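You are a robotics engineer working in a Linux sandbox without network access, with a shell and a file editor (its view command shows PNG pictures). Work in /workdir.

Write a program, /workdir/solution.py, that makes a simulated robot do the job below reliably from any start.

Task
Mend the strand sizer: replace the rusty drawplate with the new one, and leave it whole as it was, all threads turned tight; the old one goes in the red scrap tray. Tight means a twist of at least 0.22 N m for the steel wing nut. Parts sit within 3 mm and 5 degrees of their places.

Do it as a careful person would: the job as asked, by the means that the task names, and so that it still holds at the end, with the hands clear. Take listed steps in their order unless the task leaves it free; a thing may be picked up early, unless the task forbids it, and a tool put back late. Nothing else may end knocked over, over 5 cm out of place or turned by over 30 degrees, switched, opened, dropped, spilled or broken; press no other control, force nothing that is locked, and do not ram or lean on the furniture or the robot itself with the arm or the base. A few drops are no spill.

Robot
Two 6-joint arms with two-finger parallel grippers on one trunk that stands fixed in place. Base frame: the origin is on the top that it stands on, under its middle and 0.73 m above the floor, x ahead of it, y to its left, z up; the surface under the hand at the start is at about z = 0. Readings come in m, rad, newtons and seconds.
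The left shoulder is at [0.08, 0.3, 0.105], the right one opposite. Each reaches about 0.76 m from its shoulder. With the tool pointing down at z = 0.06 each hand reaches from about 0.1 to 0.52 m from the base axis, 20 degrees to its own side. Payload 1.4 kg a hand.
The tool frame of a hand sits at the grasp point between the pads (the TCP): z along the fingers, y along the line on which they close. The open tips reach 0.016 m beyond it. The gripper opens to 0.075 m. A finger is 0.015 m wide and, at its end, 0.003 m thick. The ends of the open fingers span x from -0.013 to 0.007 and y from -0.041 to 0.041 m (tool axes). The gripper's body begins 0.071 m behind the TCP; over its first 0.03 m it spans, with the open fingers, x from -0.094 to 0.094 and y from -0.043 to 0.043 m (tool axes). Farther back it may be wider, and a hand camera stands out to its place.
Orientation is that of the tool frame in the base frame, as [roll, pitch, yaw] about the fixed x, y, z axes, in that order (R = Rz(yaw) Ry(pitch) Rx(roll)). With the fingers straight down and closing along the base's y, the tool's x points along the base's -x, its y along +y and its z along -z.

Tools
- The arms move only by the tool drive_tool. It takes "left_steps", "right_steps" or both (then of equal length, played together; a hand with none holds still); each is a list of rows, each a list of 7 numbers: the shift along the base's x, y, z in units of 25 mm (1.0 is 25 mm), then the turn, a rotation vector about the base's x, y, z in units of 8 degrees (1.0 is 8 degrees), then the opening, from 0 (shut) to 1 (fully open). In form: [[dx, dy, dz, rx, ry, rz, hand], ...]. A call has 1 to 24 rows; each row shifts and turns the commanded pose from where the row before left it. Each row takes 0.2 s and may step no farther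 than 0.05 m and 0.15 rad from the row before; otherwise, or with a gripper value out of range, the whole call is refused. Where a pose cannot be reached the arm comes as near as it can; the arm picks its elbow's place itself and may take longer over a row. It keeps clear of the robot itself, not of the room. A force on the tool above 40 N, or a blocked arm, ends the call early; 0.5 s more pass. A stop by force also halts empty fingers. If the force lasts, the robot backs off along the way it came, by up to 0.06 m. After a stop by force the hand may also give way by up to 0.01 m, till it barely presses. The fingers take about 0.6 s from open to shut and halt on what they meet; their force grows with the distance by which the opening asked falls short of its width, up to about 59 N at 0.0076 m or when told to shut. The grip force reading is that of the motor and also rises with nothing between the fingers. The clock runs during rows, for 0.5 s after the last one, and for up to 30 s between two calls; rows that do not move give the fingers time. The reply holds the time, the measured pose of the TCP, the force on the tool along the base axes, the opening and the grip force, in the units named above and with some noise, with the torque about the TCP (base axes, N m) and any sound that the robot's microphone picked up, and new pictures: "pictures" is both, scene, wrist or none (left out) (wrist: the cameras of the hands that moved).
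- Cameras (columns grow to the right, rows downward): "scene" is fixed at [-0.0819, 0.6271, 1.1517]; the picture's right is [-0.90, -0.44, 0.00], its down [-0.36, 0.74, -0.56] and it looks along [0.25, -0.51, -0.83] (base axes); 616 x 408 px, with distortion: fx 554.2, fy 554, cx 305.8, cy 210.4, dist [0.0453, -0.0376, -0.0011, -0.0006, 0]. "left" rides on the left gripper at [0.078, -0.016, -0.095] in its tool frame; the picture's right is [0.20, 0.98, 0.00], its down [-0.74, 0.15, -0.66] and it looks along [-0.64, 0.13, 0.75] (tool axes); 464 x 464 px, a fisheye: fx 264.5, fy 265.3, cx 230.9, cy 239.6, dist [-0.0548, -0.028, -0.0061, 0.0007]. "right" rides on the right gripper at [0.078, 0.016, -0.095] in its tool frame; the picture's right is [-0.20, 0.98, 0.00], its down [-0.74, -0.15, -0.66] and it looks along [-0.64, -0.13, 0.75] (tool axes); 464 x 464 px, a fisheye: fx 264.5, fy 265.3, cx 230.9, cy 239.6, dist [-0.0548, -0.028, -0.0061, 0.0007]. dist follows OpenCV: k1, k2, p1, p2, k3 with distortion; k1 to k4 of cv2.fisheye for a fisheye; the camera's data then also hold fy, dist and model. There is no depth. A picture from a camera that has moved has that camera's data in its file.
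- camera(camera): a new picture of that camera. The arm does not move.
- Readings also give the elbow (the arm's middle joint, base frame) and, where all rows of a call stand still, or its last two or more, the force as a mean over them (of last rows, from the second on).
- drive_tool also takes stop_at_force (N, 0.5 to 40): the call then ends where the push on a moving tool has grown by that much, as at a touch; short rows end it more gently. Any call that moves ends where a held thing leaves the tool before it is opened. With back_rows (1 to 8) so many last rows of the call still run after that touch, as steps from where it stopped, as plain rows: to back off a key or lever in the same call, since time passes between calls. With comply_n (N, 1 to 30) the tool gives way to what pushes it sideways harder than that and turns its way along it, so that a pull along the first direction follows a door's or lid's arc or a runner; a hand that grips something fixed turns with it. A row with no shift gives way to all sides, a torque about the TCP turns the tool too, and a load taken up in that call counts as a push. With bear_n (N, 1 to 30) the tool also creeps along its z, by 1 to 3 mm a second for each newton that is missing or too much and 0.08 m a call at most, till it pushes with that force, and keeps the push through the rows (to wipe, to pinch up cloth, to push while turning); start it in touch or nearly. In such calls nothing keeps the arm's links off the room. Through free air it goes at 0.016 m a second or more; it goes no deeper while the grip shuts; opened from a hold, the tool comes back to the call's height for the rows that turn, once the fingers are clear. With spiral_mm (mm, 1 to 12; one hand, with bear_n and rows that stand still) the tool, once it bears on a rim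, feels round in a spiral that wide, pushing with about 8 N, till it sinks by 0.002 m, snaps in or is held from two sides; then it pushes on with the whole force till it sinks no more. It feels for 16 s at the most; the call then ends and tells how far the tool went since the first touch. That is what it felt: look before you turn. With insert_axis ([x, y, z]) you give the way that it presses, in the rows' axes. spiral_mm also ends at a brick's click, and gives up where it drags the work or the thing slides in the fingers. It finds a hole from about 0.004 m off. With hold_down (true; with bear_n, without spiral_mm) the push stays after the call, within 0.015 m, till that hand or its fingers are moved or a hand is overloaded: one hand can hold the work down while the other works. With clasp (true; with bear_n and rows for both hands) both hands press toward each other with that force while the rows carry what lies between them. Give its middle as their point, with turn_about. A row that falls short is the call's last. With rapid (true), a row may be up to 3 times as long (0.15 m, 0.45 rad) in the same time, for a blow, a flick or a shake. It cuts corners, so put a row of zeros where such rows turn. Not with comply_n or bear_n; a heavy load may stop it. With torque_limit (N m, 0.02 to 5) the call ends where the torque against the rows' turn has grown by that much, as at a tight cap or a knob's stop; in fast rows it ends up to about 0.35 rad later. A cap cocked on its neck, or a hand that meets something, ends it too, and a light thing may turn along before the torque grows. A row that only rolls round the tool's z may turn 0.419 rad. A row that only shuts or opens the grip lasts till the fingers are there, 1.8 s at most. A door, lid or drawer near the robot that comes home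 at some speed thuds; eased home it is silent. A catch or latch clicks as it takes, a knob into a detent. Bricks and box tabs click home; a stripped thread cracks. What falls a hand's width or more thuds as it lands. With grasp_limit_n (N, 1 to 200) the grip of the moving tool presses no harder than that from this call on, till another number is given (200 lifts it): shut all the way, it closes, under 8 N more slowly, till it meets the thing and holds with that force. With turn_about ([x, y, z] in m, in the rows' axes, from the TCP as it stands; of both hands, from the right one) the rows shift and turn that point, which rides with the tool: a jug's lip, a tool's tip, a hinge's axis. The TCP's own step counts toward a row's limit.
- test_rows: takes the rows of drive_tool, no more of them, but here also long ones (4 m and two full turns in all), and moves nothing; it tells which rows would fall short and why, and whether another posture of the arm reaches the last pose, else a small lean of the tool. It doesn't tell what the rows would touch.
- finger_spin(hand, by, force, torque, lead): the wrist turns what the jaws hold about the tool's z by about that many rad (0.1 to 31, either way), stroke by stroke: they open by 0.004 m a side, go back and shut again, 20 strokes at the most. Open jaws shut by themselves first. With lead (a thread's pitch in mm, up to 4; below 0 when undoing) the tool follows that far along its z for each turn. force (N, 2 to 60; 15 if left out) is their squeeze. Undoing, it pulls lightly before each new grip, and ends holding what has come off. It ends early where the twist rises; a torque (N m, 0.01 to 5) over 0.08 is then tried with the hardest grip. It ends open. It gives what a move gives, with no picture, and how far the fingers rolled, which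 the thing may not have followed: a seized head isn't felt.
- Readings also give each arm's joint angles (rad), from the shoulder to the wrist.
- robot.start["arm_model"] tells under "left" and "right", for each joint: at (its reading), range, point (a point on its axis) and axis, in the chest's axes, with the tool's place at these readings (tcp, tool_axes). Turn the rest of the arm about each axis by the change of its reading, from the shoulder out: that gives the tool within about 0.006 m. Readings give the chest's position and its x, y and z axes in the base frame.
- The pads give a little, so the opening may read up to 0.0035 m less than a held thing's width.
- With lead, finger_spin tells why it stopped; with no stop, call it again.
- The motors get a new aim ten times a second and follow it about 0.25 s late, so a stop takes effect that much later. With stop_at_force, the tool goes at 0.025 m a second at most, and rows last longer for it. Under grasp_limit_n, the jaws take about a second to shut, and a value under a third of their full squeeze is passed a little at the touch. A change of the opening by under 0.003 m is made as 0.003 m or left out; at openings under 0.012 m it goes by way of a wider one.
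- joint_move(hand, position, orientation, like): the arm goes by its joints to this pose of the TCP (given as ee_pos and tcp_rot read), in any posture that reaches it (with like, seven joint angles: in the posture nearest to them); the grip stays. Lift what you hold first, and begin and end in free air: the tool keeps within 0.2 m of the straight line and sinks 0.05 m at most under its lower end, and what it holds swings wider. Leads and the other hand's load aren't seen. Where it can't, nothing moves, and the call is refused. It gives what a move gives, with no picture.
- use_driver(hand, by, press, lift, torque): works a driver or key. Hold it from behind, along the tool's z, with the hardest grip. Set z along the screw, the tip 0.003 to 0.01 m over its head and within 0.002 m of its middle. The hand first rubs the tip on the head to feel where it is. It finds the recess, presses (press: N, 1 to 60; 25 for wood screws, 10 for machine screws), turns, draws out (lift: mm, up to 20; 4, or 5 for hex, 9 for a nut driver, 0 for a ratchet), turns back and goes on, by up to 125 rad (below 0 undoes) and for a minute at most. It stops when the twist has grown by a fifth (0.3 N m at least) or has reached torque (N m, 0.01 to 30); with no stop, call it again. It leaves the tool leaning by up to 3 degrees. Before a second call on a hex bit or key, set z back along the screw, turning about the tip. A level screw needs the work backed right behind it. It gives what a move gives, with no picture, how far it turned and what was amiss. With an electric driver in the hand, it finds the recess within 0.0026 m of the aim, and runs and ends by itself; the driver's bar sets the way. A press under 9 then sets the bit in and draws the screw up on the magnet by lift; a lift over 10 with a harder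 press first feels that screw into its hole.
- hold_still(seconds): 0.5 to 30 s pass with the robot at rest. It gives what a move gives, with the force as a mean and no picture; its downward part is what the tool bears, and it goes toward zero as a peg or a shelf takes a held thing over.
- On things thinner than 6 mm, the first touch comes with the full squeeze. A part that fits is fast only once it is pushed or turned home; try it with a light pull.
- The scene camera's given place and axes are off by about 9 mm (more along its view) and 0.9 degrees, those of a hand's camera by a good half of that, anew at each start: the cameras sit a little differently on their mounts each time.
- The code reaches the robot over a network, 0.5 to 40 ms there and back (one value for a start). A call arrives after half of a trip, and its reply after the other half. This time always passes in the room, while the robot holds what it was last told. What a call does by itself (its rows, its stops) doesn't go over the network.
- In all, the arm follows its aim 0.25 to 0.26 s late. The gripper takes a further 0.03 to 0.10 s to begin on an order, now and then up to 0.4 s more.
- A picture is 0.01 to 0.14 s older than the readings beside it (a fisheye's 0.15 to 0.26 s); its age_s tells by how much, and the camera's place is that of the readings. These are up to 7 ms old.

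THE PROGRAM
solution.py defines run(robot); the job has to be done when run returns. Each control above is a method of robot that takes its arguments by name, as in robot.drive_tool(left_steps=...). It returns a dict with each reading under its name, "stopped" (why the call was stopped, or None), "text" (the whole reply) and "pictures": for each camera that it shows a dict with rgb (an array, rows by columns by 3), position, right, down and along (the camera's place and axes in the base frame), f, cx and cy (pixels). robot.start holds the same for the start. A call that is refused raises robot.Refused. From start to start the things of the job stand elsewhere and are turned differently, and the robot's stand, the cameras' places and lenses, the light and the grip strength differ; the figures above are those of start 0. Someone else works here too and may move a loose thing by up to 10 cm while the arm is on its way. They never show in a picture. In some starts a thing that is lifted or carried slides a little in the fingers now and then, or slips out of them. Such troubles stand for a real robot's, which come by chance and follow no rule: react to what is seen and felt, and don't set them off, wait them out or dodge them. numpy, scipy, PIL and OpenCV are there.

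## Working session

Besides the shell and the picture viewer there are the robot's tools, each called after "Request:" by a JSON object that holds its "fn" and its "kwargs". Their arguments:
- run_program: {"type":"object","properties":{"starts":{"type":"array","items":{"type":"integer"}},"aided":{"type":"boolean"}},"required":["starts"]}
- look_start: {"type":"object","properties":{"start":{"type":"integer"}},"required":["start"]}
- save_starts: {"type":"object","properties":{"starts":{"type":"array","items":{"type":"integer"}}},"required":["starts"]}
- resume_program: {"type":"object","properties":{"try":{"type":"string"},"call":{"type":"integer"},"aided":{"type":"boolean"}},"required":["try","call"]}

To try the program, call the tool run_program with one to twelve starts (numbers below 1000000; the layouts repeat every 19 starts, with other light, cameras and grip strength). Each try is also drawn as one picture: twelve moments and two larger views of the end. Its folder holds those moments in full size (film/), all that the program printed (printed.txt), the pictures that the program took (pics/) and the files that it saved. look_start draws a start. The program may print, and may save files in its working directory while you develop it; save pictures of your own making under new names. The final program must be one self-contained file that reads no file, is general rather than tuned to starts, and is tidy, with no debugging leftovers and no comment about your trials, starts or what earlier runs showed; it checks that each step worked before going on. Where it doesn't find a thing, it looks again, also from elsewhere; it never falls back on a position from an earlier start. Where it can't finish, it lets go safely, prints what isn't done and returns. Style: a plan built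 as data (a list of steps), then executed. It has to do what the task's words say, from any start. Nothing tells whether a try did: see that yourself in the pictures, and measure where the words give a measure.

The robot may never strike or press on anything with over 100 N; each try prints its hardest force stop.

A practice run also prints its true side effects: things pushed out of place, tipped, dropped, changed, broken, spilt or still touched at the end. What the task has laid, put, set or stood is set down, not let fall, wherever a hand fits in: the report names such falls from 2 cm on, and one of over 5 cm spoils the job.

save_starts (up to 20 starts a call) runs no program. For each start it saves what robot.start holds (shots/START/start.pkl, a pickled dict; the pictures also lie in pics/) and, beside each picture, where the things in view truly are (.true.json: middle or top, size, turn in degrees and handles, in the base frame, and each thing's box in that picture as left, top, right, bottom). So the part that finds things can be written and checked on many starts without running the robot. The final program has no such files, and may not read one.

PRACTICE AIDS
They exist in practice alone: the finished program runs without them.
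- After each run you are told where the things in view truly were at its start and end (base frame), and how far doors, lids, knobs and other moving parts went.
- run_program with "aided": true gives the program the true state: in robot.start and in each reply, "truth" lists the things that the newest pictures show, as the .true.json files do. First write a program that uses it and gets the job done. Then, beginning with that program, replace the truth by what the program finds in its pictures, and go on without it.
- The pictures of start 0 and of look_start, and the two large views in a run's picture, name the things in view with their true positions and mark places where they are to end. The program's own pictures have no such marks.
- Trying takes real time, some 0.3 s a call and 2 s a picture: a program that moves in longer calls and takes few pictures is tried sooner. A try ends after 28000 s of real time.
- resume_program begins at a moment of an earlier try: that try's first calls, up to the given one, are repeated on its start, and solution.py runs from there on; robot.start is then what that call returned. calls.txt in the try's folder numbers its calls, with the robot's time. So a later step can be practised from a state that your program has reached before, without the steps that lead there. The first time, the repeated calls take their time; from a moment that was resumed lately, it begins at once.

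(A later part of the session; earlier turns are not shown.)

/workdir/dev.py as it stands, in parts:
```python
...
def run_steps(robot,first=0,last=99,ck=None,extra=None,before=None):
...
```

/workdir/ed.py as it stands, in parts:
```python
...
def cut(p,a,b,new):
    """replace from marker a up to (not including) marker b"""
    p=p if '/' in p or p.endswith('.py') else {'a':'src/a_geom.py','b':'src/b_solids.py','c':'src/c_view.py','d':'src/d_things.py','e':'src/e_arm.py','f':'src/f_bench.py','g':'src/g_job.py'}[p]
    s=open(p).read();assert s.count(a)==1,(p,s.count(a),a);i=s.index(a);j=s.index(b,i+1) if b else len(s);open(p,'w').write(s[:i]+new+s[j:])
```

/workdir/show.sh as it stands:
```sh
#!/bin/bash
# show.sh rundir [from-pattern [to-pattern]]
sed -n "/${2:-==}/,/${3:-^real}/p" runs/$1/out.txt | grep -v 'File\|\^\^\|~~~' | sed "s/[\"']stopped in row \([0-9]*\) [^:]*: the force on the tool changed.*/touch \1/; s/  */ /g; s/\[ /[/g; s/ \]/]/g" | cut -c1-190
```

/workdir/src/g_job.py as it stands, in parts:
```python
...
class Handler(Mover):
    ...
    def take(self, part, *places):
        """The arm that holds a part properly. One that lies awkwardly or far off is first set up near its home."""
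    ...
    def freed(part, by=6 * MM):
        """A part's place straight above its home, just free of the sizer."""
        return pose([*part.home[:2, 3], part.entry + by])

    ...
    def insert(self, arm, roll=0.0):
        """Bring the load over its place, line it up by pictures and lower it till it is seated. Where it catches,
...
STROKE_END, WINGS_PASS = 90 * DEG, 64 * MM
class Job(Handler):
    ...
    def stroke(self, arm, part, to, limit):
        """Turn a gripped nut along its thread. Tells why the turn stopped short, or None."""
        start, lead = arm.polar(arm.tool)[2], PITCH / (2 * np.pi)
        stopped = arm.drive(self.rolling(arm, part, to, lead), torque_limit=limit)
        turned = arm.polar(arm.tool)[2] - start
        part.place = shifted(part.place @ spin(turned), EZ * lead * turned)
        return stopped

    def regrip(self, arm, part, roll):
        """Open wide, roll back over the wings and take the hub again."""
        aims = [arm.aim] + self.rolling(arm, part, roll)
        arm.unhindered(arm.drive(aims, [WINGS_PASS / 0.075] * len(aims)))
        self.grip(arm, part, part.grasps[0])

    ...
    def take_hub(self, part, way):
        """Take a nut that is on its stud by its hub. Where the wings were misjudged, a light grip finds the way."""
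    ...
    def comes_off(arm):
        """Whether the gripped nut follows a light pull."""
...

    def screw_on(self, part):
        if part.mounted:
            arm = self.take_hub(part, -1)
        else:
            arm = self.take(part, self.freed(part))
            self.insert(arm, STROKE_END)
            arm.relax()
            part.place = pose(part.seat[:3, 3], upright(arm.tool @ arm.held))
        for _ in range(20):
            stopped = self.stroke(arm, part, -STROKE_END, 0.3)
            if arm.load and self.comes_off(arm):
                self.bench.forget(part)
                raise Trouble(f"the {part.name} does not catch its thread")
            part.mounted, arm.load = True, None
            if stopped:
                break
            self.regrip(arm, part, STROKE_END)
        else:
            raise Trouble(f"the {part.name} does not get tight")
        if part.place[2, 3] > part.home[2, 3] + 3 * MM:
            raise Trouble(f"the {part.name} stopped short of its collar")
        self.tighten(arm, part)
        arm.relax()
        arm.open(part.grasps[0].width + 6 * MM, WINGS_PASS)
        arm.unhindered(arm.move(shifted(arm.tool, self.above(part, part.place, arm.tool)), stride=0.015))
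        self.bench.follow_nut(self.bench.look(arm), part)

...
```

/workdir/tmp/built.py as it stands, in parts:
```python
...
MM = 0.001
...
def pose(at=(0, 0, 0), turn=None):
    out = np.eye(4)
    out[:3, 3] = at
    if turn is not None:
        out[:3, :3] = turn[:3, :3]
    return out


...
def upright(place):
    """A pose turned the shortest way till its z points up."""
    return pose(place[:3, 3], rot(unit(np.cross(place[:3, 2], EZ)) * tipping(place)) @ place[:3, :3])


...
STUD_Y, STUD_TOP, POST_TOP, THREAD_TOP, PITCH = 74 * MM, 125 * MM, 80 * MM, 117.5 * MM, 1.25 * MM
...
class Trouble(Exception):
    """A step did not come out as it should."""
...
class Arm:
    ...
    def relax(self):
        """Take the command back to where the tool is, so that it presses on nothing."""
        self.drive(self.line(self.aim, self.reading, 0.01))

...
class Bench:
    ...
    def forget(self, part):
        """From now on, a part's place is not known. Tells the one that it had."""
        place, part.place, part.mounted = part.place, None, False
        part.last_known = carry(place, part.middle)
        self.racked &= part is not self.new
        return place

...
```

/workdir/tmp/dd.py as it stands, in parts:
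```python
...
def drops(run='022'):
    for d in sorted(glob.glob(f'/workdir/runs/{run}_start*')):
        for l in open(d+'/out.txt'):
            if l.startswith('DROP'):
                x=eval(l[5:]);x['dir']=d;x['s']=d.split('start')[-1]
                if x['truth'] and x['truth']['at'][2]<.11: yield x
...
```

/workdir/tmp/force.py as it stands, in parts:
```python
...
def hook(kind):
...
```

```bash
cd /workdir && cat runs/029_start113/out.txt | sed "s/[\"']stopped in row \([0-9]*\) [^:]*: the force on the tool changed.*/touch \1/; s/  */ /g; s/\[ /[/g; s/ \]/]/g" | cut -c1-170 | grep -v "felt\|go #\|look" | head -90
```

```text
 truth [(' wing nut', 110, -71, 12, -120.0, 0), (' wing nut', 156, 133, 12, 58.0, 0), ('clamp bar', 0, 0, 88, -90.0, 0), ('crap tray', 20, 260, 15, -90.0, 0), ('drawplate
 identify #392 t=662.4 left wing nut near [0. 74. 117.5] False merit 0.00 None
 oddities #399 t=675.2 view 395 265@[156. 126. 0.] 88@[-233. 13. 0.]
 oddities #399 t=675.2 view 397 200@[154. 129. 0.]
 oddities #399 t=675.2 view 399 179@[155. 132. 0.]
 oddities #407 t=691.0 view 402 363@[158. 120. 0.] 100@[46. 107. 0.]
 oddities #407 t=691.0 view 405 392@[157. 124. 0.]
 oddities #407 t=691.0 view 407 391@[156. 129. 0.]
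 identify #407 t=691.0 left wing nut near [157.33 124.09 0.] True merit 1.13 [156.32 132.1 0.] tilt 0
True
 choose #407 t=691.0 left wing nut left [0. 0. 19.5] w 19/40 makeshift 0.00 lean 0 roll -93
 truth [('leaflet', 282, 44, 133, -82.0, 0)]
 follow #412 t=709.3 left wing nut True [155.83 132.68 0. 0. 0. 58.37]
 settle #412 t=709.3 miss 1.6 tool [156.82 132.72 47.22] roll -93 lag [-0.2 1.5 -6.8] F [-1.8 0.51 0.1] Tz 0.02 gap 39.9
 truth [('leaflet', 284, 44, 133, -83.0, 0)]
 follow #414 t=711.7 left wing nut True [156.21 134.95 0. 0. 0. 58.61]
 settle #419 t=716.0 miss 2.3 tool [156.1 134.66 17.33] roll -93 lag [-3.2 1.4 -5.2] F [-2.49 1.31 2.] Tz -0.01 gap 39.6
 grip #420 t=717.3 tool [159.05 133.08 16.84] roll -93 lag [-0.2 -0.2 -5.6] F [1.49 -1.51 2.5] Tz -0.01 gap 17.8
 truth [(' wing nut', 158, 132, 33, 57.0, 0), ('leaflet', 286, 44, 133, -83.0, 0)]
 lift #422 t=718.8 tool [158.46 133.9 38.08] roll -93 lag [-0.8 0.6 -7.8] F [1.49 -1.81 -0.5] Tz 0.02 gap 17.8
 truth [(' wing nut', 2, 73, 143, -143.0, 1)]
 settle #429 t=736.8 miss 0.9 tool [-0.9 74.74 148.12] roll 90 lag [0.8 -1.2 -2.3] F [-0.2 -0.9 -0.5] Tz -0.04 gap 17.8
 truth [(' wing nut', 0, 75, 142, -143.0, 2)]
 settle #434 t=740.3 miss 0.2 tool [-0.92 75.44 145.26] roll 90 lag [0.6 -0.5 -2.] F [-0.6 0.4 -0.7] Tz 0.01 gap 17.8
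 lower #436 t=742.4 above -3.1 tool [-0.74 74.48 134.01] roll 90 lag [0.8 -1.1 -2.2] F [-2.69 2.31 -3.6] Tz 0.02 gap 17.8
 ! 437 [touch 3
 lower #437 t=743.6 above 0.3 tool [-0.84 74.39 133.95] roll 90 lag [0. 0. 0.] F [-1.8 0.01 -0.5] Tz -0.02 gap 17.8
 stroke #439 t=746.9 None z 116.9 tool [0.54 74.77 135.49] roll -90 lag [0.6 0.8 -0.8] F [-0.51 -1.4 -0.3] Tz 0.05 gap 17.8
 comes_off #440 t=747.8 True tool [-0.03 74.26 143.76] roll -90 lag [0. 0.3 0.5] F [0.2 0.1 -0.4] Tz -0.01 gap 17.8
Trouble: the left wing nut does not catch its thread
 truth [(' wing nut', 1, 72, 146, -143.0, 2)]
 settle #444 t=752.8 miss 0.8 tool [-0.46 75.3 148.75] roll 89 lag [0.1 0.5 0.6] F [-1. 0.61 -1.6] Tz -0.01 gap 17.8
 truth [(' wing nut', 2, 75, 144, -143.0, 1)]
 settle #447 t=754.9 miss 0.4 tool [-0.45 75.45 144.83] roll 89 lag [1.3 1.1 -0.1] F [0.2 0.3 0.6] Tz -0.00 gap 17.8
 ! 448 [touch 5
 lower #448 t=756.4 above 3.4 tool [-2.36 75.63 140.49] roll 90 lag [0. 0. 0.] F [-0.59 1. -0.7] Tz 0.00 gap 17.8
 truth [(' wing nut', 0, 75, 146, -143.0, 1)]
 settle #452 t=759.4 miss 0.6 tool [-1.23 75.41 148.19] roll 90 lag [-0.5 -0.8 1.2] F [0.1 -0.2 0.6] Tz 0.02 gap 17.8
 truth [(' wing nut', -1, 76, 143, -143.0, 1)]
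 settle #458 t=763.6 miss 1.3 tool [-0.24 76.02 144.28] roll 90 lag [1.3 0.5 0.1] F [0.7 -0.4 1.] Tz 0.02 gap 17.8
 lower #459 t=765.2 above -1.3 tool [-1.21 74.18 135.84] roll 90 lag [0.9 -0.5 0.9] F [-0.19 1.4 -0.8] Tz -0.02 gap 17.8
 ! 460 [touch 4
 lower #460 t=766.5 above 0.4 tool [-1.41 73.61 133.98] roll 90 lag [0. 0. 0.] F [-2.49 2.31 -1.9] Tz 0.06 gap 17.8
 stroke #462 t=769.9 None z 116.9 tool [0.13 74.28 134.35] roll -89 lag [0.1 0.2 -2.] F [1. -0.51 -0.1] Tz 0.06 gap 17.8
 comes_off #464 t=771.7 False tool [-0.32 74.23 134.29] roll -89 lag [-0.3 0.1 -2.] F [1.99 -2.01 0.1] Tz 0.07 gap 17.8
 grip #466 t=776.1 tool [-0.41 74.54 135.29] roll 90 lag [-0.4 0.5 -1.1] F [-2.29 1.31 0.2] Tz 0.06 gap 17.8
 stroke #467 t=778.3 None z 116.3 tool [0.11 74.45 135.43] roll -89 lag [0.1 0.4 -0.3] F [1.48 -3.31 3.6] Tz 0.02 gap 17.8
 grip #469 t=783.4 tool [0.34 75.34 134.69] roll 90 lag [0.3 1.3 -1.1] F [-0.3 0.8 -0.6] Tz 0.02 gap 17.8
 stroke #470 t=785.6 None z 115.6 tool [-0.23 73.98 134.66] roll -89 lag [-0.2 -0.1 -0.4] F [1.08 -3.21 4.6] Tz 0.07 gap 17.8
 grip #472 t=790.3 tool [-0.3 74.95 134.14] roll 90 lag [-0.3 0.9 -1.] F [-0.3 0.1 0.4] Tz 0.03 gap 17.8
 stroke #473 t=792.5 None z 115.0 tool [-0.15 74.18 133.96] roll -89 lag [-0.1 0.1 -0.5] F [0.4 -0.8 3.6] Tz 0.11 gap 17.8
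 grip #475 t=796.6 tool [-0.13 75.06 132.82] roll 90 lag [-0.1 1. -1.7] F [-0.2 -0.9 -0.6] Tz 0.01 gap 17.8
 stroke #476 t=798.8 None z 114.4 tool [0.21 74.2 132.72] roll -89 lag [0.2 0.2 -1.1] F [0.19 -2.1 1.6] Tz 0.04 gap 17.8
 grip #478 t=802.8 tool [-0.35 74.86 132.12] roll 91 lag [-0.4 0.8 -1.8] F [-0.91 -1.5 -0.5] Tz 0.02 gap 17.8
 stroke #479 t=805.0 None z 113.8 tool [-0.11 74.41 132.19] roll -89 lag [-0.1 0.4 -1.] F [1.08 -3.31 0.8] Tz 0.06 gap 17.8
 grip #481 t=809.1 tool [-0.56 74.67 131.83] roll 90 lag [-0.6 0.6 -1.5] F [-2.5 0.41 0.3] Tz 0.03 gap 17.8
 stroke #482 t=811.2 None z 113.1 tool [-0.44 74.03 131.84] roll -89 lag [-0.4 -0. -0.7] F [1.19 -2.51 1.5] Tz 0.08 gap 17.8
 grip #484 t=815.7 tool [-0.48 74.27 131.29] roll 90 lag [-0.5 0.3 -1.4] F [0.09 -1.3 -0.7] Tz 0.01 gap 17.8
 stroke #485 t=817.9 None z 112.5 tool [0.55 74.54 130.95] roll -89 lag [0.6 0.5 -1.] F [0.29 -2.4 2.9] Tz 0.06 gap 17.8
 grip #487 t=822.2 tool [-0.01 74.77 130.58] roll 90 lag [0. 0.8 -1.5] F [0.2 0.5 0.1] Tz 0.01 gap 17.8
 stroke #488 t=824.5 None z 111.9 tool [-0.06 74.14 130.63] roll -89 lag [0. 0.1 -0.7] F [-0.02 -3.3 2.6] Tz 0.04 gap 17.8
 grip #490 t=828.5 tool [-0.31 74.88 130.18] roll 90 lag [-0.3 0.9 -1.3] F [-0.5 0.6 -0.6] Tz -0.04 gap 17.8
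 stroke #491 t=830.9 None z 111.3 tool [-0.07 74.76 129.91] roll -89 lag [0. 0.7 -0.8] F [-1.59 1.41 -0.2] Tz 0.03 gap 17.8
 grip #493 t=834.9 tool [-0.52 74.78 130.18] roll 90 lag [-0.5 0.8 -0.7] F [-0.89 1.1 -0.5] Tz -0.05 gap 17.8
 stroke #494 t=837.0 None z 110.6 tool [0.22 74.36 129.8] roll -89 lag [0.2 0.3 -0.3] F [-2.2 0.91 1.4] Tz 0.11 gap 17.5
 grip #496 t=841.1 tool [-0.43 74.89 129.15] roll 90 lag [-0.5 0.9 -1.1] F [-0.39 1.7 -0.3] Tz -0.01 gap 17.5
 stroke #497 t=843.3 None z 110.0 tool [-0.49 74.29 128.85] roll -89 lag [-0.5 0.2 -0.6] F [0.09 -2.3 4.1] Tz 0.04 gap 17.5
 grip #499 t=847.9 tool [-0.04 75.1 128.53] roll 90 lag [-0.1 1.1 -1.] F [-0.3 -0.3 -0.3] Tz -0.04 gap 17.2
 ! 500 ['stopped in row 4 (left hand): the torque grew by the amount asked; the commanded pose is now th']
 stroke #500 t=849.1 stopped in row 4 (left hand): the torque grew by the amount asked; the commanded pose is now the measured one z 109.9 tool [-0.73 74.24 128.98] roll 
 tz 0.06999999999997215 44.7922835547463
 tz 0.09000000000027754 40.36209515156635
 tz 0.060000000000155866 36.05811947975376
 tz 0.25000000000033273 32.76047460275627
 tz 0.5800000000003488 31.014006536272785
 tighten #505 t=854.8 tool [-0.98 73.16 129.05] roll 31 lag [-0.7 -1. -0.3] F [-0.38 2.9 0.4] Tz 0.58 gap 17.2
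 truth [(' wing nut', 0, 74, 122, 180.0, 0)]
 follow_nut #509 t=858.1 left wing nut True [0. 74. 109.37 0. -0. -2.19]
True
real 794.1603500843048 cpu 35.188388504
```

View /workdir/runs/029_start113/film.png

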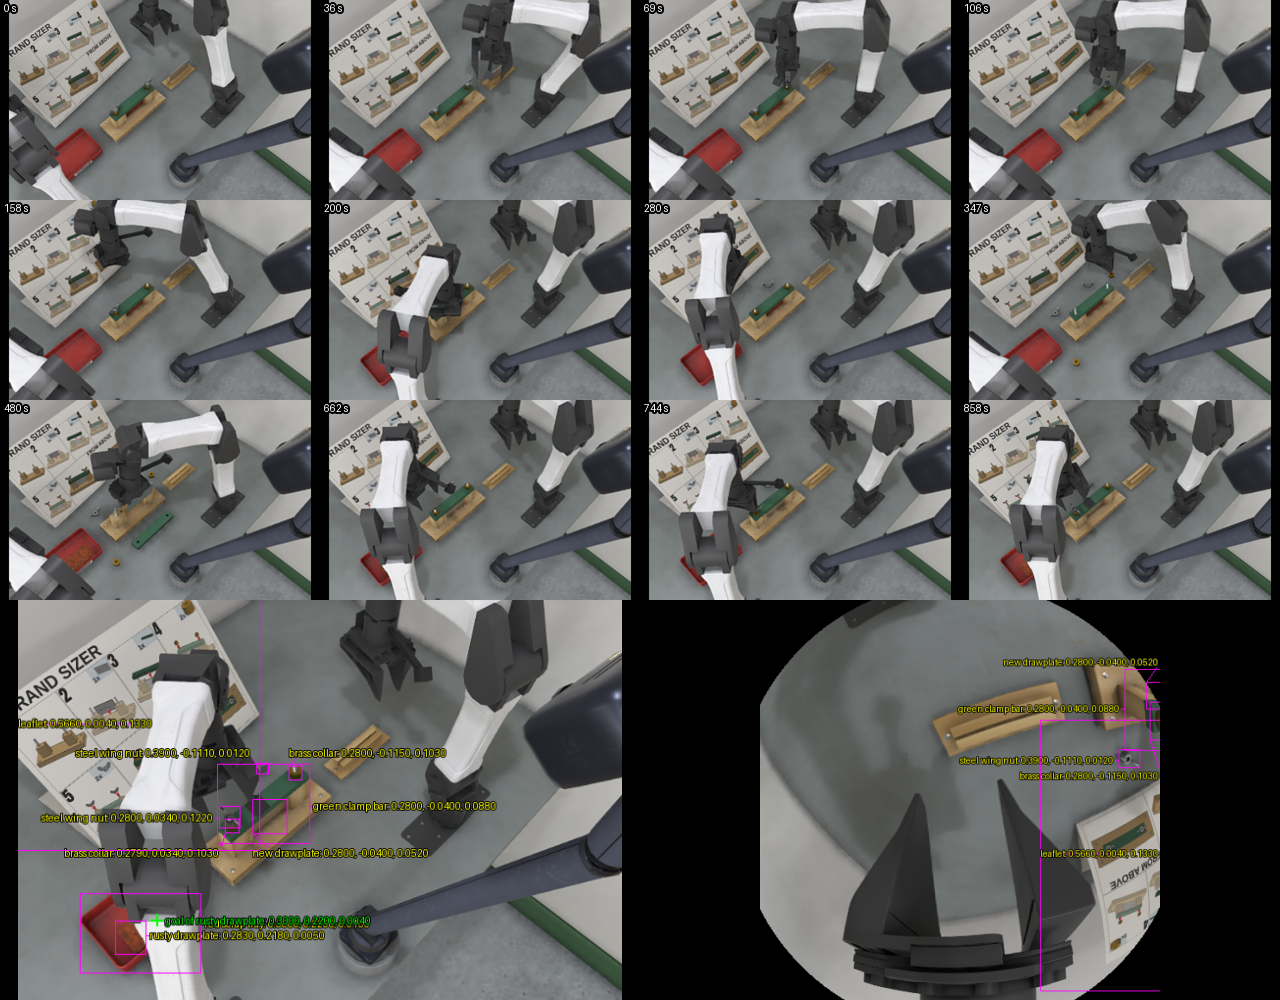

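```bash
cd /workdir && python3 - <<'EOF'
from ed import *
cut('g','''    def screw_on(self, part):''','''        else:
            raise Trouble(f"the {part.name} does not get tight")
        if part.place[2, 3] >''','''    def start_thread(self, part):
        """Set a nut on its stud and give it half a turn, bearing on it lightly. It must then resist a pull."""
        arm = self.take(part, self.freed(part))
        self.insert(arm, STROKE_END)
        arm.relax()
        part.place = pose([*part.seat[:2, 3], arm.tool[2, 3] - arm.grasp.tool[2, 3] - MM], upright(arm.tool @ arm.held))
        self.stroke(arm, part, -STROKE_END, 0.3)
        if self.comes_off(arm):
            self.bench.forget(part)
            raise Trouble(f"the {part.name} does not catch its thread")
        part.place[2, 3] = THREAD_TOP - PITCH / 2
        part.mounted, arm.load = True, None
        self.regrip(arm, part, STROKE_END)
        return arm

    def screw_on(self, part):
        arm = self.take_hub(part, -1) if part.mounted else self.start_thread(part)
        for _ in range(20):
            if self.stroke(arm, part, -STROKE_END, 0.3):
                break
            self.regrip(arm, part, STROKE_END)
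''')
EOF
grep -n "def start_thread" -A 36 src/g_job.py; cat > tmp/stub.py <<'EOF'
import sys,os; sys.path.insert(0,'/workdir'); sys.path.insert(0,'/workdir/tmp')
import dev, drops
S={134:(7,),135:(7,11),136:(7,9),137:(1,7),140:(7,12),141:(2,8),142:(3,10),144:(12,),146:(5,),148:(6,),163:(7,),165:(7,)}
def run(robot):
    s=int(os.getcwd().split('start')[-1])
    dev.run_steps(robot,0,99,before=drops.hook({k:'drop' for k in S[s]},s))
EOF
cp tmp/stub.py solution.py; python3 build.py tmp/built.py && python3 -m pyflakes tmp/built.py 2>&1 | head
```

```text
668:    def start_thread(self, part):
669-        """Set a nut on its stud and give it half a turn, bearing on it lightly. It must then resist a pull."""
670-        arm = self.take(part, self.freed(part))
671-        self.insert(arm, STROKE_END)
672-        arm.relax()
673-        part.place = pose([*part.seat[:2, 3], arm.tool[2, 3] - arm.grasp.tool[2, 3] - MM], upright(arm.tool @ arm.held))
674-        self.stroke(arm, part, -STROKE_END, 0.3)
675-        if self.comes_off(arm):
676-            self.bench.forget(part)
677-            raise Trouble(f"the {part.name} does not catch its thread")
678-        part.place[2, 3] = THREAD_TOP - PITCH / 2
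679-        part.mounted, arm.load = True, None
680-        self.regrip(arm, part, STROKE_END)
681-        return arm
682-
683-    def screw_on(self, part):
684-        arm = self.take_hub(part, -1) if part.mounted else self.start_thread(part)
685-        for _ in range(20):
686-            if self.stroke(arm, part, -STROKE_END, 0.3):
687-                break
688-            self.regrip(arm, part, STROKE_END)
689-        else:
690-            raise Trouble(f"the {part.name} does not get tight")
691-        if part.place[2, 3] > part.home[2, 3] + 3 * MM:
692-            raise Trouble(f"the {part.name} stopped short of its collar")
693-        self.tighten(arm, part)
694-        arm.relax()
695-        arm.open(part.grasps[0].width + 6 * MM, WINGS_PASS)
696-        arm.unhindered(arm.move(shifted(arm.tool, self.above(part, part.place, arm.tool)), stride=0.015))
697-        self.bench.follow_nut(self.bench.look(arm), part)
698-
699-    @staticmethod
700-    def tighten(arm, part):
701-        """Turn on in small steps till the twist is well over what is asked."""
702-        enough = max(arm.torque[2] + 0.35, 0.5)
703-        for _ in range(15):
704-            arm.unhindered(arm.drive([arm.aim @ spin(4 * DEG)] * 3))
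python3.13: No module named pyflakes
```

Request:
{"fn": "run_program", "kwargs": {"starts": [134,135,136,137,140,141,142,144,146,148,163,165], "aided": true}}

```text
start 134: the program ran to its end; ended at 792 s after 404 calls; force stops 0; side effects: none; picture: runs/030_start134/film.png
truly, at the start (base frame, m): new drawplate middle [0.23, -0.29, 0.034], turned -90.0 degrees; green clamp bar middle [0.23, -0.04, 0.088], turned -90.0 degrees; brass collar middle [0.23, 0.034, 0.103], turned -90.0 degrees; brass collar middle [0.23, -0.114, 0.103], turned -90.0 degrees; steel wing nut middle [0.23, 0.034, 0.122], turned -90.0 degrees; steel wing nut middle [0.23, -0.114, 0.122], turned -90.0 degrees; sizer scrap top [0.25, 0.22, 0.004], turned -90.0 degrees; red scrap tray middle [0.25, 0.22, 0.015], turned -90.0 degrees; leaflet middle [0.521, -0.058, 0.133], turned -109.0 degrees; narrow key stave middle [0.335, 0.72, 0.073], turned 180.0 degrees
truly, at the end (base frame, m): new drawplate middle [0.293, -0.094, 0.015], turned -90.0 degrees; green clamp bar middle [0.13, -0.041, 0.008], turned -90.0 degrees; brass collar middle [0.13, 0.131, 0.007], turned -90.0 degrees; brass collar middle [0.3, -0.252, 0.007], turned -90.0 degrees; steel wing nut middle [0.33, 0.03, 0.012], turned -90.0 degrees; steel wing nut middle [0.331, -0.111, 0.012], turned -120.0 degrees; rusty drawplate middle [0.232, 0.22, 0.005], turned -96.0 degrees; sizer scrap top [0.25, 0.22, 0.004], turned -90.0 degrees; red scrap tray middle [0.25, 0.22, 0.015], turned -90.0 degrees; leaflet middle [0.521, -0.058, 0.133], turned -109.0 degrees
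GAVE UP 7 put_on new plate

start 135: the program ran to its end; ended at 799 s after 388 calls; force stops 0; side effects: none; picture: runs/030_start135/film.png
truly, at the start (base frame, m): new drawplate middle [0.28, -0.19, 0.034], turned -90.0 degrees; green clamp bar middle [0.28, 0.06, 0.088], turned -90.0 degrees; brass collar middle [0.28, 0.134, 0.103], turned -90.0 degrees; brass collar middle [0.28, -0.014, 0.103], turned -90.0 degrees; steel wing nut middle [0.28, 0.134, 0.122], turned -90.0 degrees; steel wing nut middle [0.28, -0.014, 0.122], turned -90.0 degrees; rusty drawplate middle [0.28, 0.06, 0.052], turned -90.0 degrees; sizer scrap top [0.3, 0.32, 0.004], turned -90.0 degrees; red scrap tray middle [0.3, 0.32, 0.015], turned -90.0 degrees; leaflet middle [0.592, -0.07, 0.133], turned -71.0 degrees
truly, at the end (base frame, m): new drawplate middle [0.243, -0.159, 0.013], turned -90.0 degrees; green clamp bar middle [0.181, 0.062, 0.008], turned -90.0 degrees; brass collar middle [0.451, 0.25, 0.007], turned 61.0 degrees; brass collar middle [0.199, -0.111, 0.007], turned -60.0 degrees; steel wing nut middle [0.381, 0.1, 0.012], turned -90.0 degrees; steel wing nut middle [0.371, -0.09, 0.012], turned -150.0 degrees; rusty drawplate middle [0.285, 0.324, 0.005], turned 92.0 degrees; sizer scrap top [0.3, 0.32, 0.004], turned -90.0 degrees; red scrap tray middle [0.3, 0.32, 0.015], turned -90.0 degrees; leaflet middle [0.592, -0.07, 0.133], turned -71.0 degrees
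GAVE UP 7 put_on new plate

start 136: the program ran to its end; ended at 1116 s after 706 calls; force stops 0; side effects: none; picture: runs/030_start136/film.png
truly, at the start (base frame, m): new drawplate middle [0.23, -0.29, 0.034], turned -90.0 degrees; green clamp bar middle [0.23, -0.04, 0.088], turned -90.0 degrees; brass collar middle [0.23, 0.034, 0.103], turned -90.0 degrees; brass collar middle [0.23, -0.114, 0.103], turned -90.0 degrees; steel wing nut middle [0.23, 0.034, 0.122], turned -90.0 degrees; steel wing nut middle [0.23, -0.114, 0.122], turned -90.0 degrees; rusty drawplate middle [0.23, -0.04, 0.052], turned -90.0 degrees; sizer scrap top [0.25, 0.22, 0.004], turned -90.0 degrees; red scrap tray middle [0.25, 0.22, 0.015], turned -90.0 degrees; leaflet middle [0.49, -0.01, 0.133], turned -89.0 degrees; narrow key stave middle [0.335, 0.72, 0.073], turned 180.0 degrees
truly, at the end (base frame, m): new drawplate middle [0.23, -0.039, 0.052], turned -90.0 degrees; green clamp bar middle [0.23, -0.041, 0.088], turned -90.0 degrees; brass collar middle [0.23, 0.035, 0.103], turned -88.0 degrees; brass collar middle [0.23, -0.114, 0.103], turned -42.0 degrees; steel wing nut middle [0.23, 0.034, 0.122], turned -4.0 degrees; steel wing nut middle [0.23, -0.114, 0.122], turned -77.0 degrees; rusty drawplate middle [0.232, 0.221, 0.005], turned -82.0 degrees; sizer scrap top [0.25, 0.22, 0.004], turned -90.0 degrees; red scrap tray middle [0.25, 0.22, 0.015], turned -90.0 degrees; leaflet middle [0.49, -0.01, 0.133], turned -89.0 degrees; narrow key stave middle [0.335, 0.72, 0.073], turned 180.0 degrees

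start 137: the program ran to its end; ended at 1100 s after 645 calls; force stops 0; side effects: none; picture: runs/030_start137/film.png
truly, at the start (base frame, m): new drawplate middle [0.28, -0.24, 0.034], turned -90.0 degrees; green clamp bar middle [0.28, 0.01, 0.088], turned -90.0 degrees; brass collar middle [0.28, 0.084, 0.103], turned -90.0 degrees; brass collar middle [0.28, -0.064, 0.103], turned -90.0 degrees; steel wing nut middle [0.28, 0.084, 0.122], turned -90.0 degrees; steel wing nut middle [0.28, -0.064, 0.122], turned -90.0 degrees; rusty drawplate middle [0.28, 0.01, 0.052], turned -90.0 degrees; sizer scrap top [0.3, 0.27, 0.004], turned -90.0 degrees; red scrap tray middle [0.3, 0.27, 0.015], turned -90.0 degrees; leaflet middle [0.538, 0.068, 0.133], turned -110.0 degrees
truly, at the end (base frame, m): new drawplate middle [0.28, 0.009, 0.052], turned -90.0 degrees; green clamp bar middle [0.279, 0.01, 0.088], turned -90.0 degrees; brass collar middle [0.279, 0.084, 0.103], turned -133.0 degrees; brass collar middle [0.279, -0.064, 0.103], turned -102.0 degrees; steel wing nut middle [0.28, 0.084, 0.122], turned -171.0 degrees; steel wing nut middle [0.28, -0.064, 0.122], turned -78.0 degrees; rusty drawplate middle [0.284, 0.27, 0.005], turned -88.0 degrees; sizer scrap top [0.3, 0.27, 0.004], turned -90.0 degrees; red scrap tray middle [0.3, 0.27, 0.015], turned -90.0 degrees; leaflet middle [0.538, 0.068, 0.133], turned -110.0 degrees

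start 140: the program ran to its end; ended at 561 s after 308 calls; force stops 0; side effects: none; picture: runs/030_start140/film.png
truly, at the start (base frame, m): new drawplate middle [0.23, -0.34, 0.034], turned -90.0 degrees; green clamp bar middle [0.23, -0.09, 0.088], turned -90.0 degrees; brass collar middle [0.23, -0.016, 0.103], turned -90.0 degrees; brass collar middle [0.23, -0.164, 0.103], turned -90.0 degrees; steel wing nut middle [0.23, -0.016, 0.122], turned -90.0 degrees; steel wing nut middle [0.23, -0.164, 0.122], turned -90.0 degrees; rusty drawplate middle [0.23, -0.09, 0.052], turned -90.0 degrees; sizer scrap top [0.25, 0.17, 0.004], turned -90.0 degrees; red scrap tray middle [0.25, 0.17, 0.015], turned -90.0 degrees; leaflet middle [0.493, -0.006, 0.133], turned -101.0 degrees; narrow key stave middle [0.335, 0.67, 0.073], turned 180.0 degrees
truly, at the end (base frame, m): new drawplate middle [0.149, -0.206, 0.001], turned -79.0 degrees; green clamp bar middle [0.104, -0.068, 0.008], turned -110.0 degrees; brass collar middle [0.309, -0.26, 0.007], turned 90.0 degrees; brass collar middle [0.308, -0.349, 0.007], turned 150.0 degrees; steel wing nut middle [0.151, 0.089, 0.012], turned -30.0 degrees; steel wing nut middle [0.33, -0.082, 0.012], turned -120.0 degrees; rusty drawplate middle [0.232, 0.168, 0.005], turned -90.0 degrees; sizer scrap top [0.25, 0.17, 0.004], turned -90.0 degrees; red scrap tray middle [0.25, 0.17, 0.015], turned -90.0 degrees; narrow key stave middle [0.335, 0.67, 0.073], turned 180.0 degrees; leaflet middle [0.493, -0.006, 0.133], turned -101.0 degrees; narrow key stave middle [0.335, 0.765, 0.073], turned 180.0 degrees
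GAVE UP 7 put_on new plate

start 141: the program ran to its end; ended at 1029 s after 634 calls; force stops 0; side effects: none; picture: runs/030_start141/film.png
truly, at the start (base frame, m): new drawplate middle [0.28, -0.29, 0.034], turned -90.0 degrees; green clamp bar middle [0.28, -0.04, 0.088], turned -90.0 degrees; brass collar middle [0.28, 0.034, 0.103], turned -90.0 degrees; brass collar middle [0.28, -0.114, 0.103], turned -90.0 degrees; steel wing nut middle [0.28, 0.034, 0.122], turned -90.0 degrees; steel wing nut middle [0.28, -0.114, 0.122], turned -90.0 degrees; rusty drawplate middle [0.28, -0.04, 0.052], turned -90.0 degrees; sizer scrap top [0.3, 0.22, 0.004], turned -90.0 degrees; red scrap tray middle [0.3, 0.22, 0.015], turned -90.0 degrees; leaflet middle [0.545, -0.004, 0.133], turned -79.0 degrees; narrow key stave middle [0.385, 0.72, 0.073], turned 180.0 degrees
truly, at the end (base frame, m): new drawplate middle [0.28, -0.041, 0.052], turned -90.0 degrees; green clamp bar middle [0.28, -0.039, 0.088], turned 89.0 degrees; brass collar middle [0.28, 0.034, 0.103], turned -82.0 degrees; brass collar middle [0.28, -0.115, 0.103], turned -111.0 degrees; steel wing nut middle [0.28, 0.034, 0.122], turned 179.0 degrees; steel wing nut middle [0.28, -0.114, 0.122], turned -90.0 degrees; rusty drawplate middle [0.282, 0.219, 0.005], turned -90.0 degrees; sizer scrap top [0.3, 0.22, 0.004], turned -90.0 degrees; red scrap tray middle [0.3, 0.22, 0.015], turned -90.0 degrees; leaflet middle [0.545, -0.004, 0.133], turned -79.0 degrees

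start 142: the program ran to its end; ended at 960 s after 592 calls; force stops 0; side effects: none; picture: runs/030_start142/film.png
truly, at the start (base frame, m): new drawplate middle [0.28, -0.19, 0.034], turned -90.0 degrees; green clamp bar middle [0.28, 0.06, 0.088], turned -90.0 degrees; brass collar middle [0.28, 0.134, 0.103], turned -90.0 degrees; brass collar middle [0.28, -0.014, 0.103], turned -90.0 degrees; steel wing nut middle [0.28, 0.134, 0.122], turned -90.0 degrees; steel wing nut middle [0.28, -0.014, 0.122], turned -90.0 degrees; rusty drawplate middle [0.28, 0.06, 0.052], turned -90.0 degrees; sizer scrap top [0.3, 0.32, 0.004], turned -90.0 degrees; red scrap tray middle [0.3, 0.32, 0.015], turned -90.0 degrees; leaflet middle [0.565, 0.17, 0.133], turned -74.0 degrees
truly, at the end (base frame, m): new drawplate middle [0.28, 0.06, 0.052], turned -90.0 degrees; green clamp bar middle [0.28, 0.06, 0.088], turned -90.0 degrees; brass collar middle [0.279, 0.135, 0.103], turned 175.0 degrees; brass collar middle [0.281, -0.014, 0.103], turned -98.0 degrees; steel wing nut middle [0.28, 0.134, 0.122], turned 11.0 degrees; steel wing nut middle [0.28, -0.014, 0.122], turned -71.0 degrees; rusty drawplate middle [0.285, 0.321, 0.005], turned 89.0 degrees; sizer scrap top [0.3, 0.32, 0.004], turned -90.0 degrees; red scrap tray middle [0.3, 0.32, 0.015], turned -90.0 degrees; leaflet middle [0.565, 0.17, 0.133], turned -74.0 degrees

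start 144: the program ran to its end; ended at 1139 s after 592 calls; force stops 0; side effects: none; picture: runs/030_start144/film.png
truly, at the start (base frame, m): new drawplate middle [0.18, -0.39, 0.034], turned -90.0 degrees; green clamp bar middle [0.18, -0.14, 0.088], turned -90.0 degrees; brass collar middle [0.18, -0.066, 0.103], turned -90.0 degrees; brass collar middle [0.18, -0.214, 0.103], turned -90.0 degrees; steel wing nut middle [0.18, -0.066, 0.122], turned -90.0 degrees; steel wing nut middle [0.18, -0.214, 0.122], turned -90.0 degrees; rusty drawplate middle [0.18, -0.14, 0.052], turned -90.0 degrees; sizer scrap top [0.2, 0.12, 0.004], turned -90.0 degrees; leaflet middle [0.429, -0.275, 0.133], turned -82.0 degrees; red scrap tray middle [0.2, 0.12, 0.015], turned -90.0 degrees; narrow key stave middle [0.285, 0.62, 0.073], turned 180.0 degrees; narrow key stave middle [0.285, 0.715, 0.073], turned 180.0 degrees
truly, at the end (base frame, m): new drawplate middle [0.18, -0.141, 0.052], turned -90.0 degrees; green clamp bar middle [0.18, -0.141, 0.088], turned -90.0 degrees; brass collar middle [0.18, -0.067, 0.103], turned -115.0 degrees; brass collar middle [0.179, -0.215, 0.103], turned -143.0 degrees; steel wing nut middle [0.18, -0.066, 0.122], turned -54.0 degrees; steel wing nut middle [0.18, -0.214, 0.122], turned 101.0 degrees; rusty drawplate middle [0.181, 0.117, 0.005], turned -91.0 degrees; sizer scrap top [0.2, 0.12, 0.004], turned -90.0 degrees; leaflet middle [0.429, -0.275, 0.133], turned -82.0 degrees; red scrap tray middle [0.2, 0.12, 0.015], turned -90.0 degrees; narrow key stave middle [0.285, 0.715, 0.073], turned 180.0 degrees

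start 146: the program ran to its end; ended at 824 s after 423 calls; force stops 0; side effects: none; picture: runs/030_start146/film.png
truly, at the start (base frame, m): new drawplate middle [0.23, -0.39, 0.034], turned -90.0 degrees; green clamp bar middle [0.23, -0.14, 0.088], turned -90.0 degrees; brass collar middle [0.23, -0.066, 0.103], turned -90.0 degrees; brass collar middle [0.23, -0.214, 0.103], turned -90.0 degrees; steel wing nut middle [0.23, -0.066, 0.122], turned -90.0 degrees; steel wing nut middle [0.23, -0.214, 0.122], turned -90.0 degrees; rusty drawplate middle [0.23, -0.14, 0.052], turned -90.0 degrees; sizer scrap top [0.25, 0.12, 0.004], turned -90.0 degrees; leaflet middle [0.497, -0.22, 0.133], turned -79.0 degrees; red scrap tray middle [0.25, 0.12, 0.015], turned -90.0 degrees; narrow key stave middle [0.335, 0.62, 0.073], turned 180.0 degrees
truly, at the end (base frame, m): new drawplate middle [0.23, -0.14, 0.052], turned -90.0 degrees; green clamp bar middle [0.161, -0.081, 0.008], turned -92.0 degrees; brass collar middle [0.309, -0.32, 0.007], turned 180.0 degrees; brass collar middle [0.309, -0.409, 0.007], turned 150.0 degrees; steel wing nut middle [0.142, 0.088, 0.012], turned -27.0 degrees; steel wing nut middle [0.33, -0.221, 0.012], turned 90.0 degrees; rusty drawplate middle [0.229, 0.119, 0.005], turned -94.0 degrees; sizer scrap top [0.25, 0.12, 0.004], turned -90.0 degrees; red scrap tray middle [0.25, 0.12, 0.015], turned -90.0 degrees; leaflet middle [0.497, -0.22, 0.133], turned -79.0 degrees
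GAVE UP 8 put_on clamp bar

start 148: the program ran to its end; ended at 1507 s after 896 calls; force stops 0; side effects: none; picture: runs/030_start148/film.png
truly, at the start (base frame, m): new drawplate middle [0.23, -0.34, 0.034], turned -90.0 degrees; green clamp bar middle [0.23, -0.09, 0.088], turned -90.0 degrees; brass collar middle [0.23, -0.016, 0.103], turned -90.0 degrees; brass collar middle [0.23, -0.164, 0.103], turned -90.0 degrees; steel wing nut middle [0.23, -0.016, 0.122], turned -90.0 degrees; steel wing nut middle [0.23, -0.164, 0.122], turned -90.0 degrees; rusty drawplate middle [0.23, -0.09, 0.052], turned -90.0 degrees; sizer scrap top [0.25, 0.17, 0.004], turned -90.0 degrees; red scrap tray middle [0.25, 0.17, 0.015], turned -90.0 degrees; leaflet middle [0.514, -0.013, 0.133], turned -96.0 degrees; narrow key stave middle [0.335, 0.67, 0.073], turned 180.0 degrees
truly, at the end (base frame, m): new drawplate middle [0.23, -0.089, 0.052], turned -90.0 degrees; green clamp bar middle [0.231, -0.09, 0.088], turned -90.0 degrees; brass collar middle [0.23, -0.017, 0.103], turned -91.0 degrees; brass collar middle [0.23, -0.164, 0.103], turned -129.0 degrees; steel wing nut middle [0.23, -0.016, 0.122], turned -71.0 degrees; steel wing nut middle [0.23, -0.164, 0.122], turned -91.0 degrees; rusty drawplate middle [0.229, 0.173, 0.005], turned -89.0 degrees; sizer scrap top [0.25, 0.17, 0.004], turned -90.0 degrees; red scrap tray middle [0.25, 0.17, 0.015], turned -90.0 degrees; leaflet middle [0.514, -0.013, 0.133], turned -96.0 degrees

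start 163: the program ran to its end; ended at 1216 s after 617 calls; force stops 0; side effects: none; picture: runs/030_start163/film.png
truly, at the start (base frame, m): new drawplate middle [0.18, -0.39, 0.034], turned -90.0 degrees; green clamp bar middle [0.18, -0.14, 0.088], turned -90.0 degrees; brass collar middle [0.18, -0.066, 0.103], turned -90.0 degrees; brass collar middle [0.18, -0.214, 0.103], turned -90.0 degrees; steel wing nut middle [0.18, -0.066, 0.122], turned -90.0 degrees; steel wing nut middle [0.18, -0.214, 0.122], turned -90.0 degrees; rusty drawplate middle [0.18, -0.14, 0.052], turned -90.0 degrees; sizer scrap top [0.2, 0.12, 0.004], turned -90.0 degrees; leaflet middle [0.429, -0.275, 0.133], turned -82.0 degrees; red scrap tray middle [0.2, 0.12, 0.015], turned -90.0 degrees; narrow key stave middle [0.285, 0.62, 0.073], turned 180.0 degrees; narrow key stave middle [0.285, 0.715, 0.073], turned 180.0 degrees
truly, at the end (base frame, m): new drawplate middle [0.306, -0.277, 0.01], turned -85.0 degrees; green clamp bar middle [0.267, -0.289, 0.008], turned 92.0 degrees; brass collar middle [0.261, -0.459, 0.007], turned 120.0 degrees; brass collar middle [0.3, -0.528, 0.007], turned 124.0 degrees; steel wing nut middle [0.104, 0.1, 0.012], turned -30.0 degrees; steel wing nut middle [0.13, -0.529, 0.012], turned 59.0 degrees; rusty drawplate middle [0.182, 0.12, 0.005], turned -91.0 degrees; sizer scrap top [0.2, 0.12, 0.004], turned -90.0 degrees; leaflet middle [0.43, -0.275, 0.133], turned -82.0 degrees; red scrap tray middle [0.2, 0.12, 0.015], turned -90.0 degrees
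GAVE UP 7 put_on new plate

start 165: the program ran to its end; ended at 716 s after 386 calls; force stops 0; side effects: none; picture: runs/030_start165/film.png
truly, at the start (base frame, m): new drawplate middle [0.23, -0.39, 0.034], turned -90.0 degrees; green clamp bar middle [0.23, -0.14, 0.088], turned -90.0 degrees; brass collar middle [0.23, -0.066, 0.103], turned -90.0 degrees; brass collar middle [0.23, -0.214, 0.103], turned -90.0 degrees; steel wing nut middle [0.23, -0.066, 0.122], turned -90.0 degrees; steel wing nut middle [0.23, -0.214, 0.122], turned -90.0 degrees; rusty drawplate middle [0.23, -0.14, 0.052], turned -90.0 degrees; sizer scrap top [0.25, 0.12, 0.004], turned -90.0 degrees; leaflet middle [0.497, -0.22, 0.133], turned -79.0 degrees; red scrap tray middle [0.25, 0.12, 0.015], turned -90.0 degrees; narrow key stave middle [0.335, 0.62, 0.073], turned 180.0 degrees; narrow key stave middle [0.335, 0.715, 0.073], turned 180.0 degrees
truly, at the end (base frame, m): new drawplate middle [0.342, -0.523, 0.001], turned 180.0 degrees; green clamp bar middle [0.13, -0.069, 0.008], turned -90.0 degrees; brass collar middle [0.307, -0.32, 0.007], turned 179.0 degrees; brass collar middle [0.309, -0.41, 0.007], turned 149.0 degrees; steel wing nut middle [0.141, 0.087, 0.012], turned -30.0 degrees; steel wing nut middle [0.329, -0.222, 0.012], turned 90.0 degrees; rusty drawplate middle [0.232, 0.12, 0.005], turned -96.0 degrees; sizer scrap top [0.25, 0.12, 0.004], turned -90.0 degrees; red scrap tray middle [0.25, 0.12, 0.015], turned -90.0 degrees; leaflet middle [0.497, -0.22, 0.133], turned -79.0 degrees
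GAVE UP 7 put_on new plate
```

```bash
cd /workdir; for s in 134 135 140; do echo "#### $s"; ./show.sh 030_start$s "== 7" "^real" | grep -v "felt\|go #\|look\|settle\|oddit" | cut -c1-165 | head -48; done
```

```text
#### 134
== 7 put_on new plate call 251 t=455.7 real 1149
 choose #251 t=455.7 new plate right [0. 0. 50.] w 3/24 makeshift 0.00 lean 0 roll 88
 follow #257 t=469.0 new plate True [-0.99 -249.71 6.22 -0. 0. 0.04]
 follow #259 t=471.1 new plate True [-0.88 -248.87 6.14 -0. 0. 0.21]
 grip #261 t=473.5 tool [-0.97 -248.82 54.86] roll 87 lag [-0.4 -0.4 -0.3] F [-0.1 -0.3 -0.4] Tz -0.01 gap 2.0
 truth [('drawplate', 1, -250, 59, -91.0, 0)]
 lift #264 t=476.5 tool [-0.4 -248.52 80.17] roll 87 lag [0.2 -0.1 -1.] F [-0.6 -0.4 -1.4] Tz -0.01 gap 2.0
LET GO new plate row 8
Trouble: the new plate has slipped out of the fingers
 truth [('drawplate', 64, -51, 15, -90.0, 61)]
 lopsided 0.4252114503013317
 identify #284 t=510.6 new plate near [63.29 -58. 0.] True merit 1.05 [39.93 -50.81 27.85] tilt 117
Trouble: no hand gets at the new plate
 lopsided 0.411023689931911
 identify #301 t=553.7 new plate near [62.62 -59.54 0.] True merit 1.11 [39.48 -50.94 26.96] tilt 116
Trouble: no hand gets at the new plate
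 lopsided 0.40308282116221605
 identify #318 t=598.6 new plate near [61.04 -59.04 0.] True merit 1.08 [39.62 -50.69 27.59] tilt 117
Trouble: no hand gets at the new plate
 lopsided 0.4358450601961095
 identify #335 t=640.9 new plate near [61.6 -60.82 0.] True merit 1.05 [40.99 -51.35 27.08] tilt 119
 choose #335 t=640.9 new plate right [-15.49 38.5 27.5] w 55/64 makeshift 4.43 lean 29 roll 46
 follow #339 t=655.1 new plate True [40.98 -51.41 27.1 1.31 119.18 1.43]
 follow #342 t=657.5 new plate True [40.84 -51.34 27.06 1.14 119.2 1.5]
Trouble: the fingers did not close on the new plate
 truth [('drawplate', 63, -54, 15, -90.0, 60)]
 lopsided 0.3625335683347278
 identify #366 t=690.8 new plate near [59.98 -66.17 0.] True merit 1.05 [38.52 -54.08 27.49] tilt 117
Trouble: no hand gets at the new plate
 lopsided 0.35879319456425707
 identify #383 t=732.8 new plate near [59.32 -63.96 0.] True merit 1.02 [38.61 -53.96 27.44] tilt 117
Trouble: no hand gets at the new plate
 lopsided 0.3897586208465583
 identify #400 t=771.1 new plate near [60.5 -66.24 0.] True merit 1.01 [38.76 -53.87 28.1] tilt 117
Trouble: no hand gets at the new plate
GAVE UP
real 2182.6398236751556 cpu 209.877631433
#### 135
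== 7 put_on new plate call 255 t=444.3 real 1120
 choose #255 t=444.3 new plate right [0. 0. 50.] w 3/24 makeshift 0.00 lean 10 roll 64
 follow #261 t=455.9 new plate True [-0.98 -249.78 5.77 -0. 0. 0.08]
 follow #264 t=458.9 new plate True [-0.98 -249.65 5.48 0. -0. 0.21]
 grip #266 t=461.6 tool [-1.34 -249.93 54.66] roll 64 lag [-0.2 -2.4 -0.1] F [-0.6 0.2 -1.] Tz -0.00 gap 2.0
 truth [('drawplate', 0, -249, 58, -90.0, 0)]
 lift #269 t=464.1 tool [-1.52 -248.81 79.28] roll 63 lag [-0.4 -1.3 -1.5] F [0.5 -0.3 -2.] Tz -0.02 gap 2.0
LET GO new plate row 5
 ! 271 ['heard: thud']
Trouble: the new plate has slipped out of the fingers
 truth [('drawplate', -37, -219, 13, -90.0, 115)]
 lopsided 0.8138212016167045
 identify #288 t=498.0 new plate near [-25.66 -218.55 0.] True merit 1.52 [-61.49 -220.35 3.69] tilt 67
Trouble: no hand gets at the new plate
 lopsided 0.8580775153157436
 identify #304 t=542.7 new plate near [-25.04 -220.31 0.] True merit 1.54 [-61.57 -220.04 2.83] tilt 67
Trouble: no hand gets at the new plate
 lopsided 0.9086748415086867
 identify #320 t=590.7 new plate near [-25.1 -219.4 0.] True merit 1.54 [-61.48 -219.84 2.92] tilt 67
Trouble: no hand gets at the new plate
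 lopsided 0.8549904339859553
 identify #336 t=642.0 new plate near [-25.92 -218.34 0.] True merit 1.54 [-61.56 -220.38 3.27] tilt 67
Trouble: no hand gets at the new plate
 lopsided 0.81569086198145
 identify #352 t=687.6 new plate near [-25.52 -219.3 0.] True merit 1.55 [-61.83 -220.36 3.45] tilt 67
Trouble: no hand gets at the new plate
 lopsided 0.8345341858926087
 identify #368 t=734.5 new plate near [-25.38 -217.91 0.] True merit 1.52 [-61.8 -218.43 -0.5] tilt 66
Trouble: no hand gets at the new plate
 lopsided 0.9011546270146358
 identify #384 t=776.8 new plate near [-25.38 -220.54 0.] True merit 1.54 [-61.85 -220.56 3.66] tilt 68
Trouble: no hand gets at the new plate
GAVE UP
real 2179.332660675049 cpu 251.542406648
#### 140
== 7 put_on new plate call 249 t=435.0 real 1122
 choose #249 t=435.0 new plate right [0. 0. 50.] w 3/24 makeshift 0.00 lean 0 roll 104
 truth [('key stave', 105, 855, 73, 180.0, 0)]
 follow #255 t=448.7 new plate True [0.36 -248.72 6.97 0. 0. 0.25]
 follow #258 t=451.7 new plate True [-0.17 -248.72 6.85 -0. 0. 0.25]
 grip #260 t=454.0 tool [0.31 -249.12 57.05] roll 103 lag [-0.1 -2. -0.1] F [-0.5 -0.01 -0.7] Tz -0.01 gap 1.9
 truth [('drawplate', 0, -250, 60, -90.0, 0)]
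 lift #263 t=456.8 tool [-0.03 -248.53 83.] roll 103 lag [-0.4 -1.4 -0.1] F [-0. -0. -2.3] Tz 0.05 gap 1.9
LET GO new plate row 6
 ! 265 ['heard: thud']
Trouble: the new plate has slipped out of the fingers
 truth [('clamp bar', -126, 22, 8, -110.0, 0), ('drawplate', -81, -116, 1, -79.0, 90)]
 identify #282 t=489.7 new plate near [-101.04 -29.07 17.] False merit 0.00 None
 lopsided 1.027802777924819
 identify #290 t=518.8 new plate near [-72.37 -136.22 0.] True merit 1.64 [-108.11 -121.59 0.41] tilt 89
 choose #290 t=518.8 new plate right [-14. -38.07 27.5] w 55/75 makeshift 2.90 lean 1 roll -107
 ! 294 ['right hand out of reach, approached as far as the arm can: row 1 (row 1: the arm would meet the']
Trouble: the right arm was stopped: out of reach
Trouble: the right arm does not reach a pose
Trouble: the right arm does not reach a pose
Trouble: the right arm does not reach a pose
Trouble: the right arm does not reach a pose
Trouble: the right arm does not reach a pose
Trouble: the right arm does not reach a pose
GAVE UP
Trouble: the right arm does not reach a pose
Trouble: the right arm does not reach a pose
Trouble: the right arm does not reach a pose
Trouble: the right arm does not reach a pose
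Trouble: the right arm does not reach a pose
Trouble: the right arm does not reach a pose
Trouble: the right arm does not reach a pose
Trouble: the right arm does not reach a pose
real 1470.987121105194 cpu 129.158732087
```

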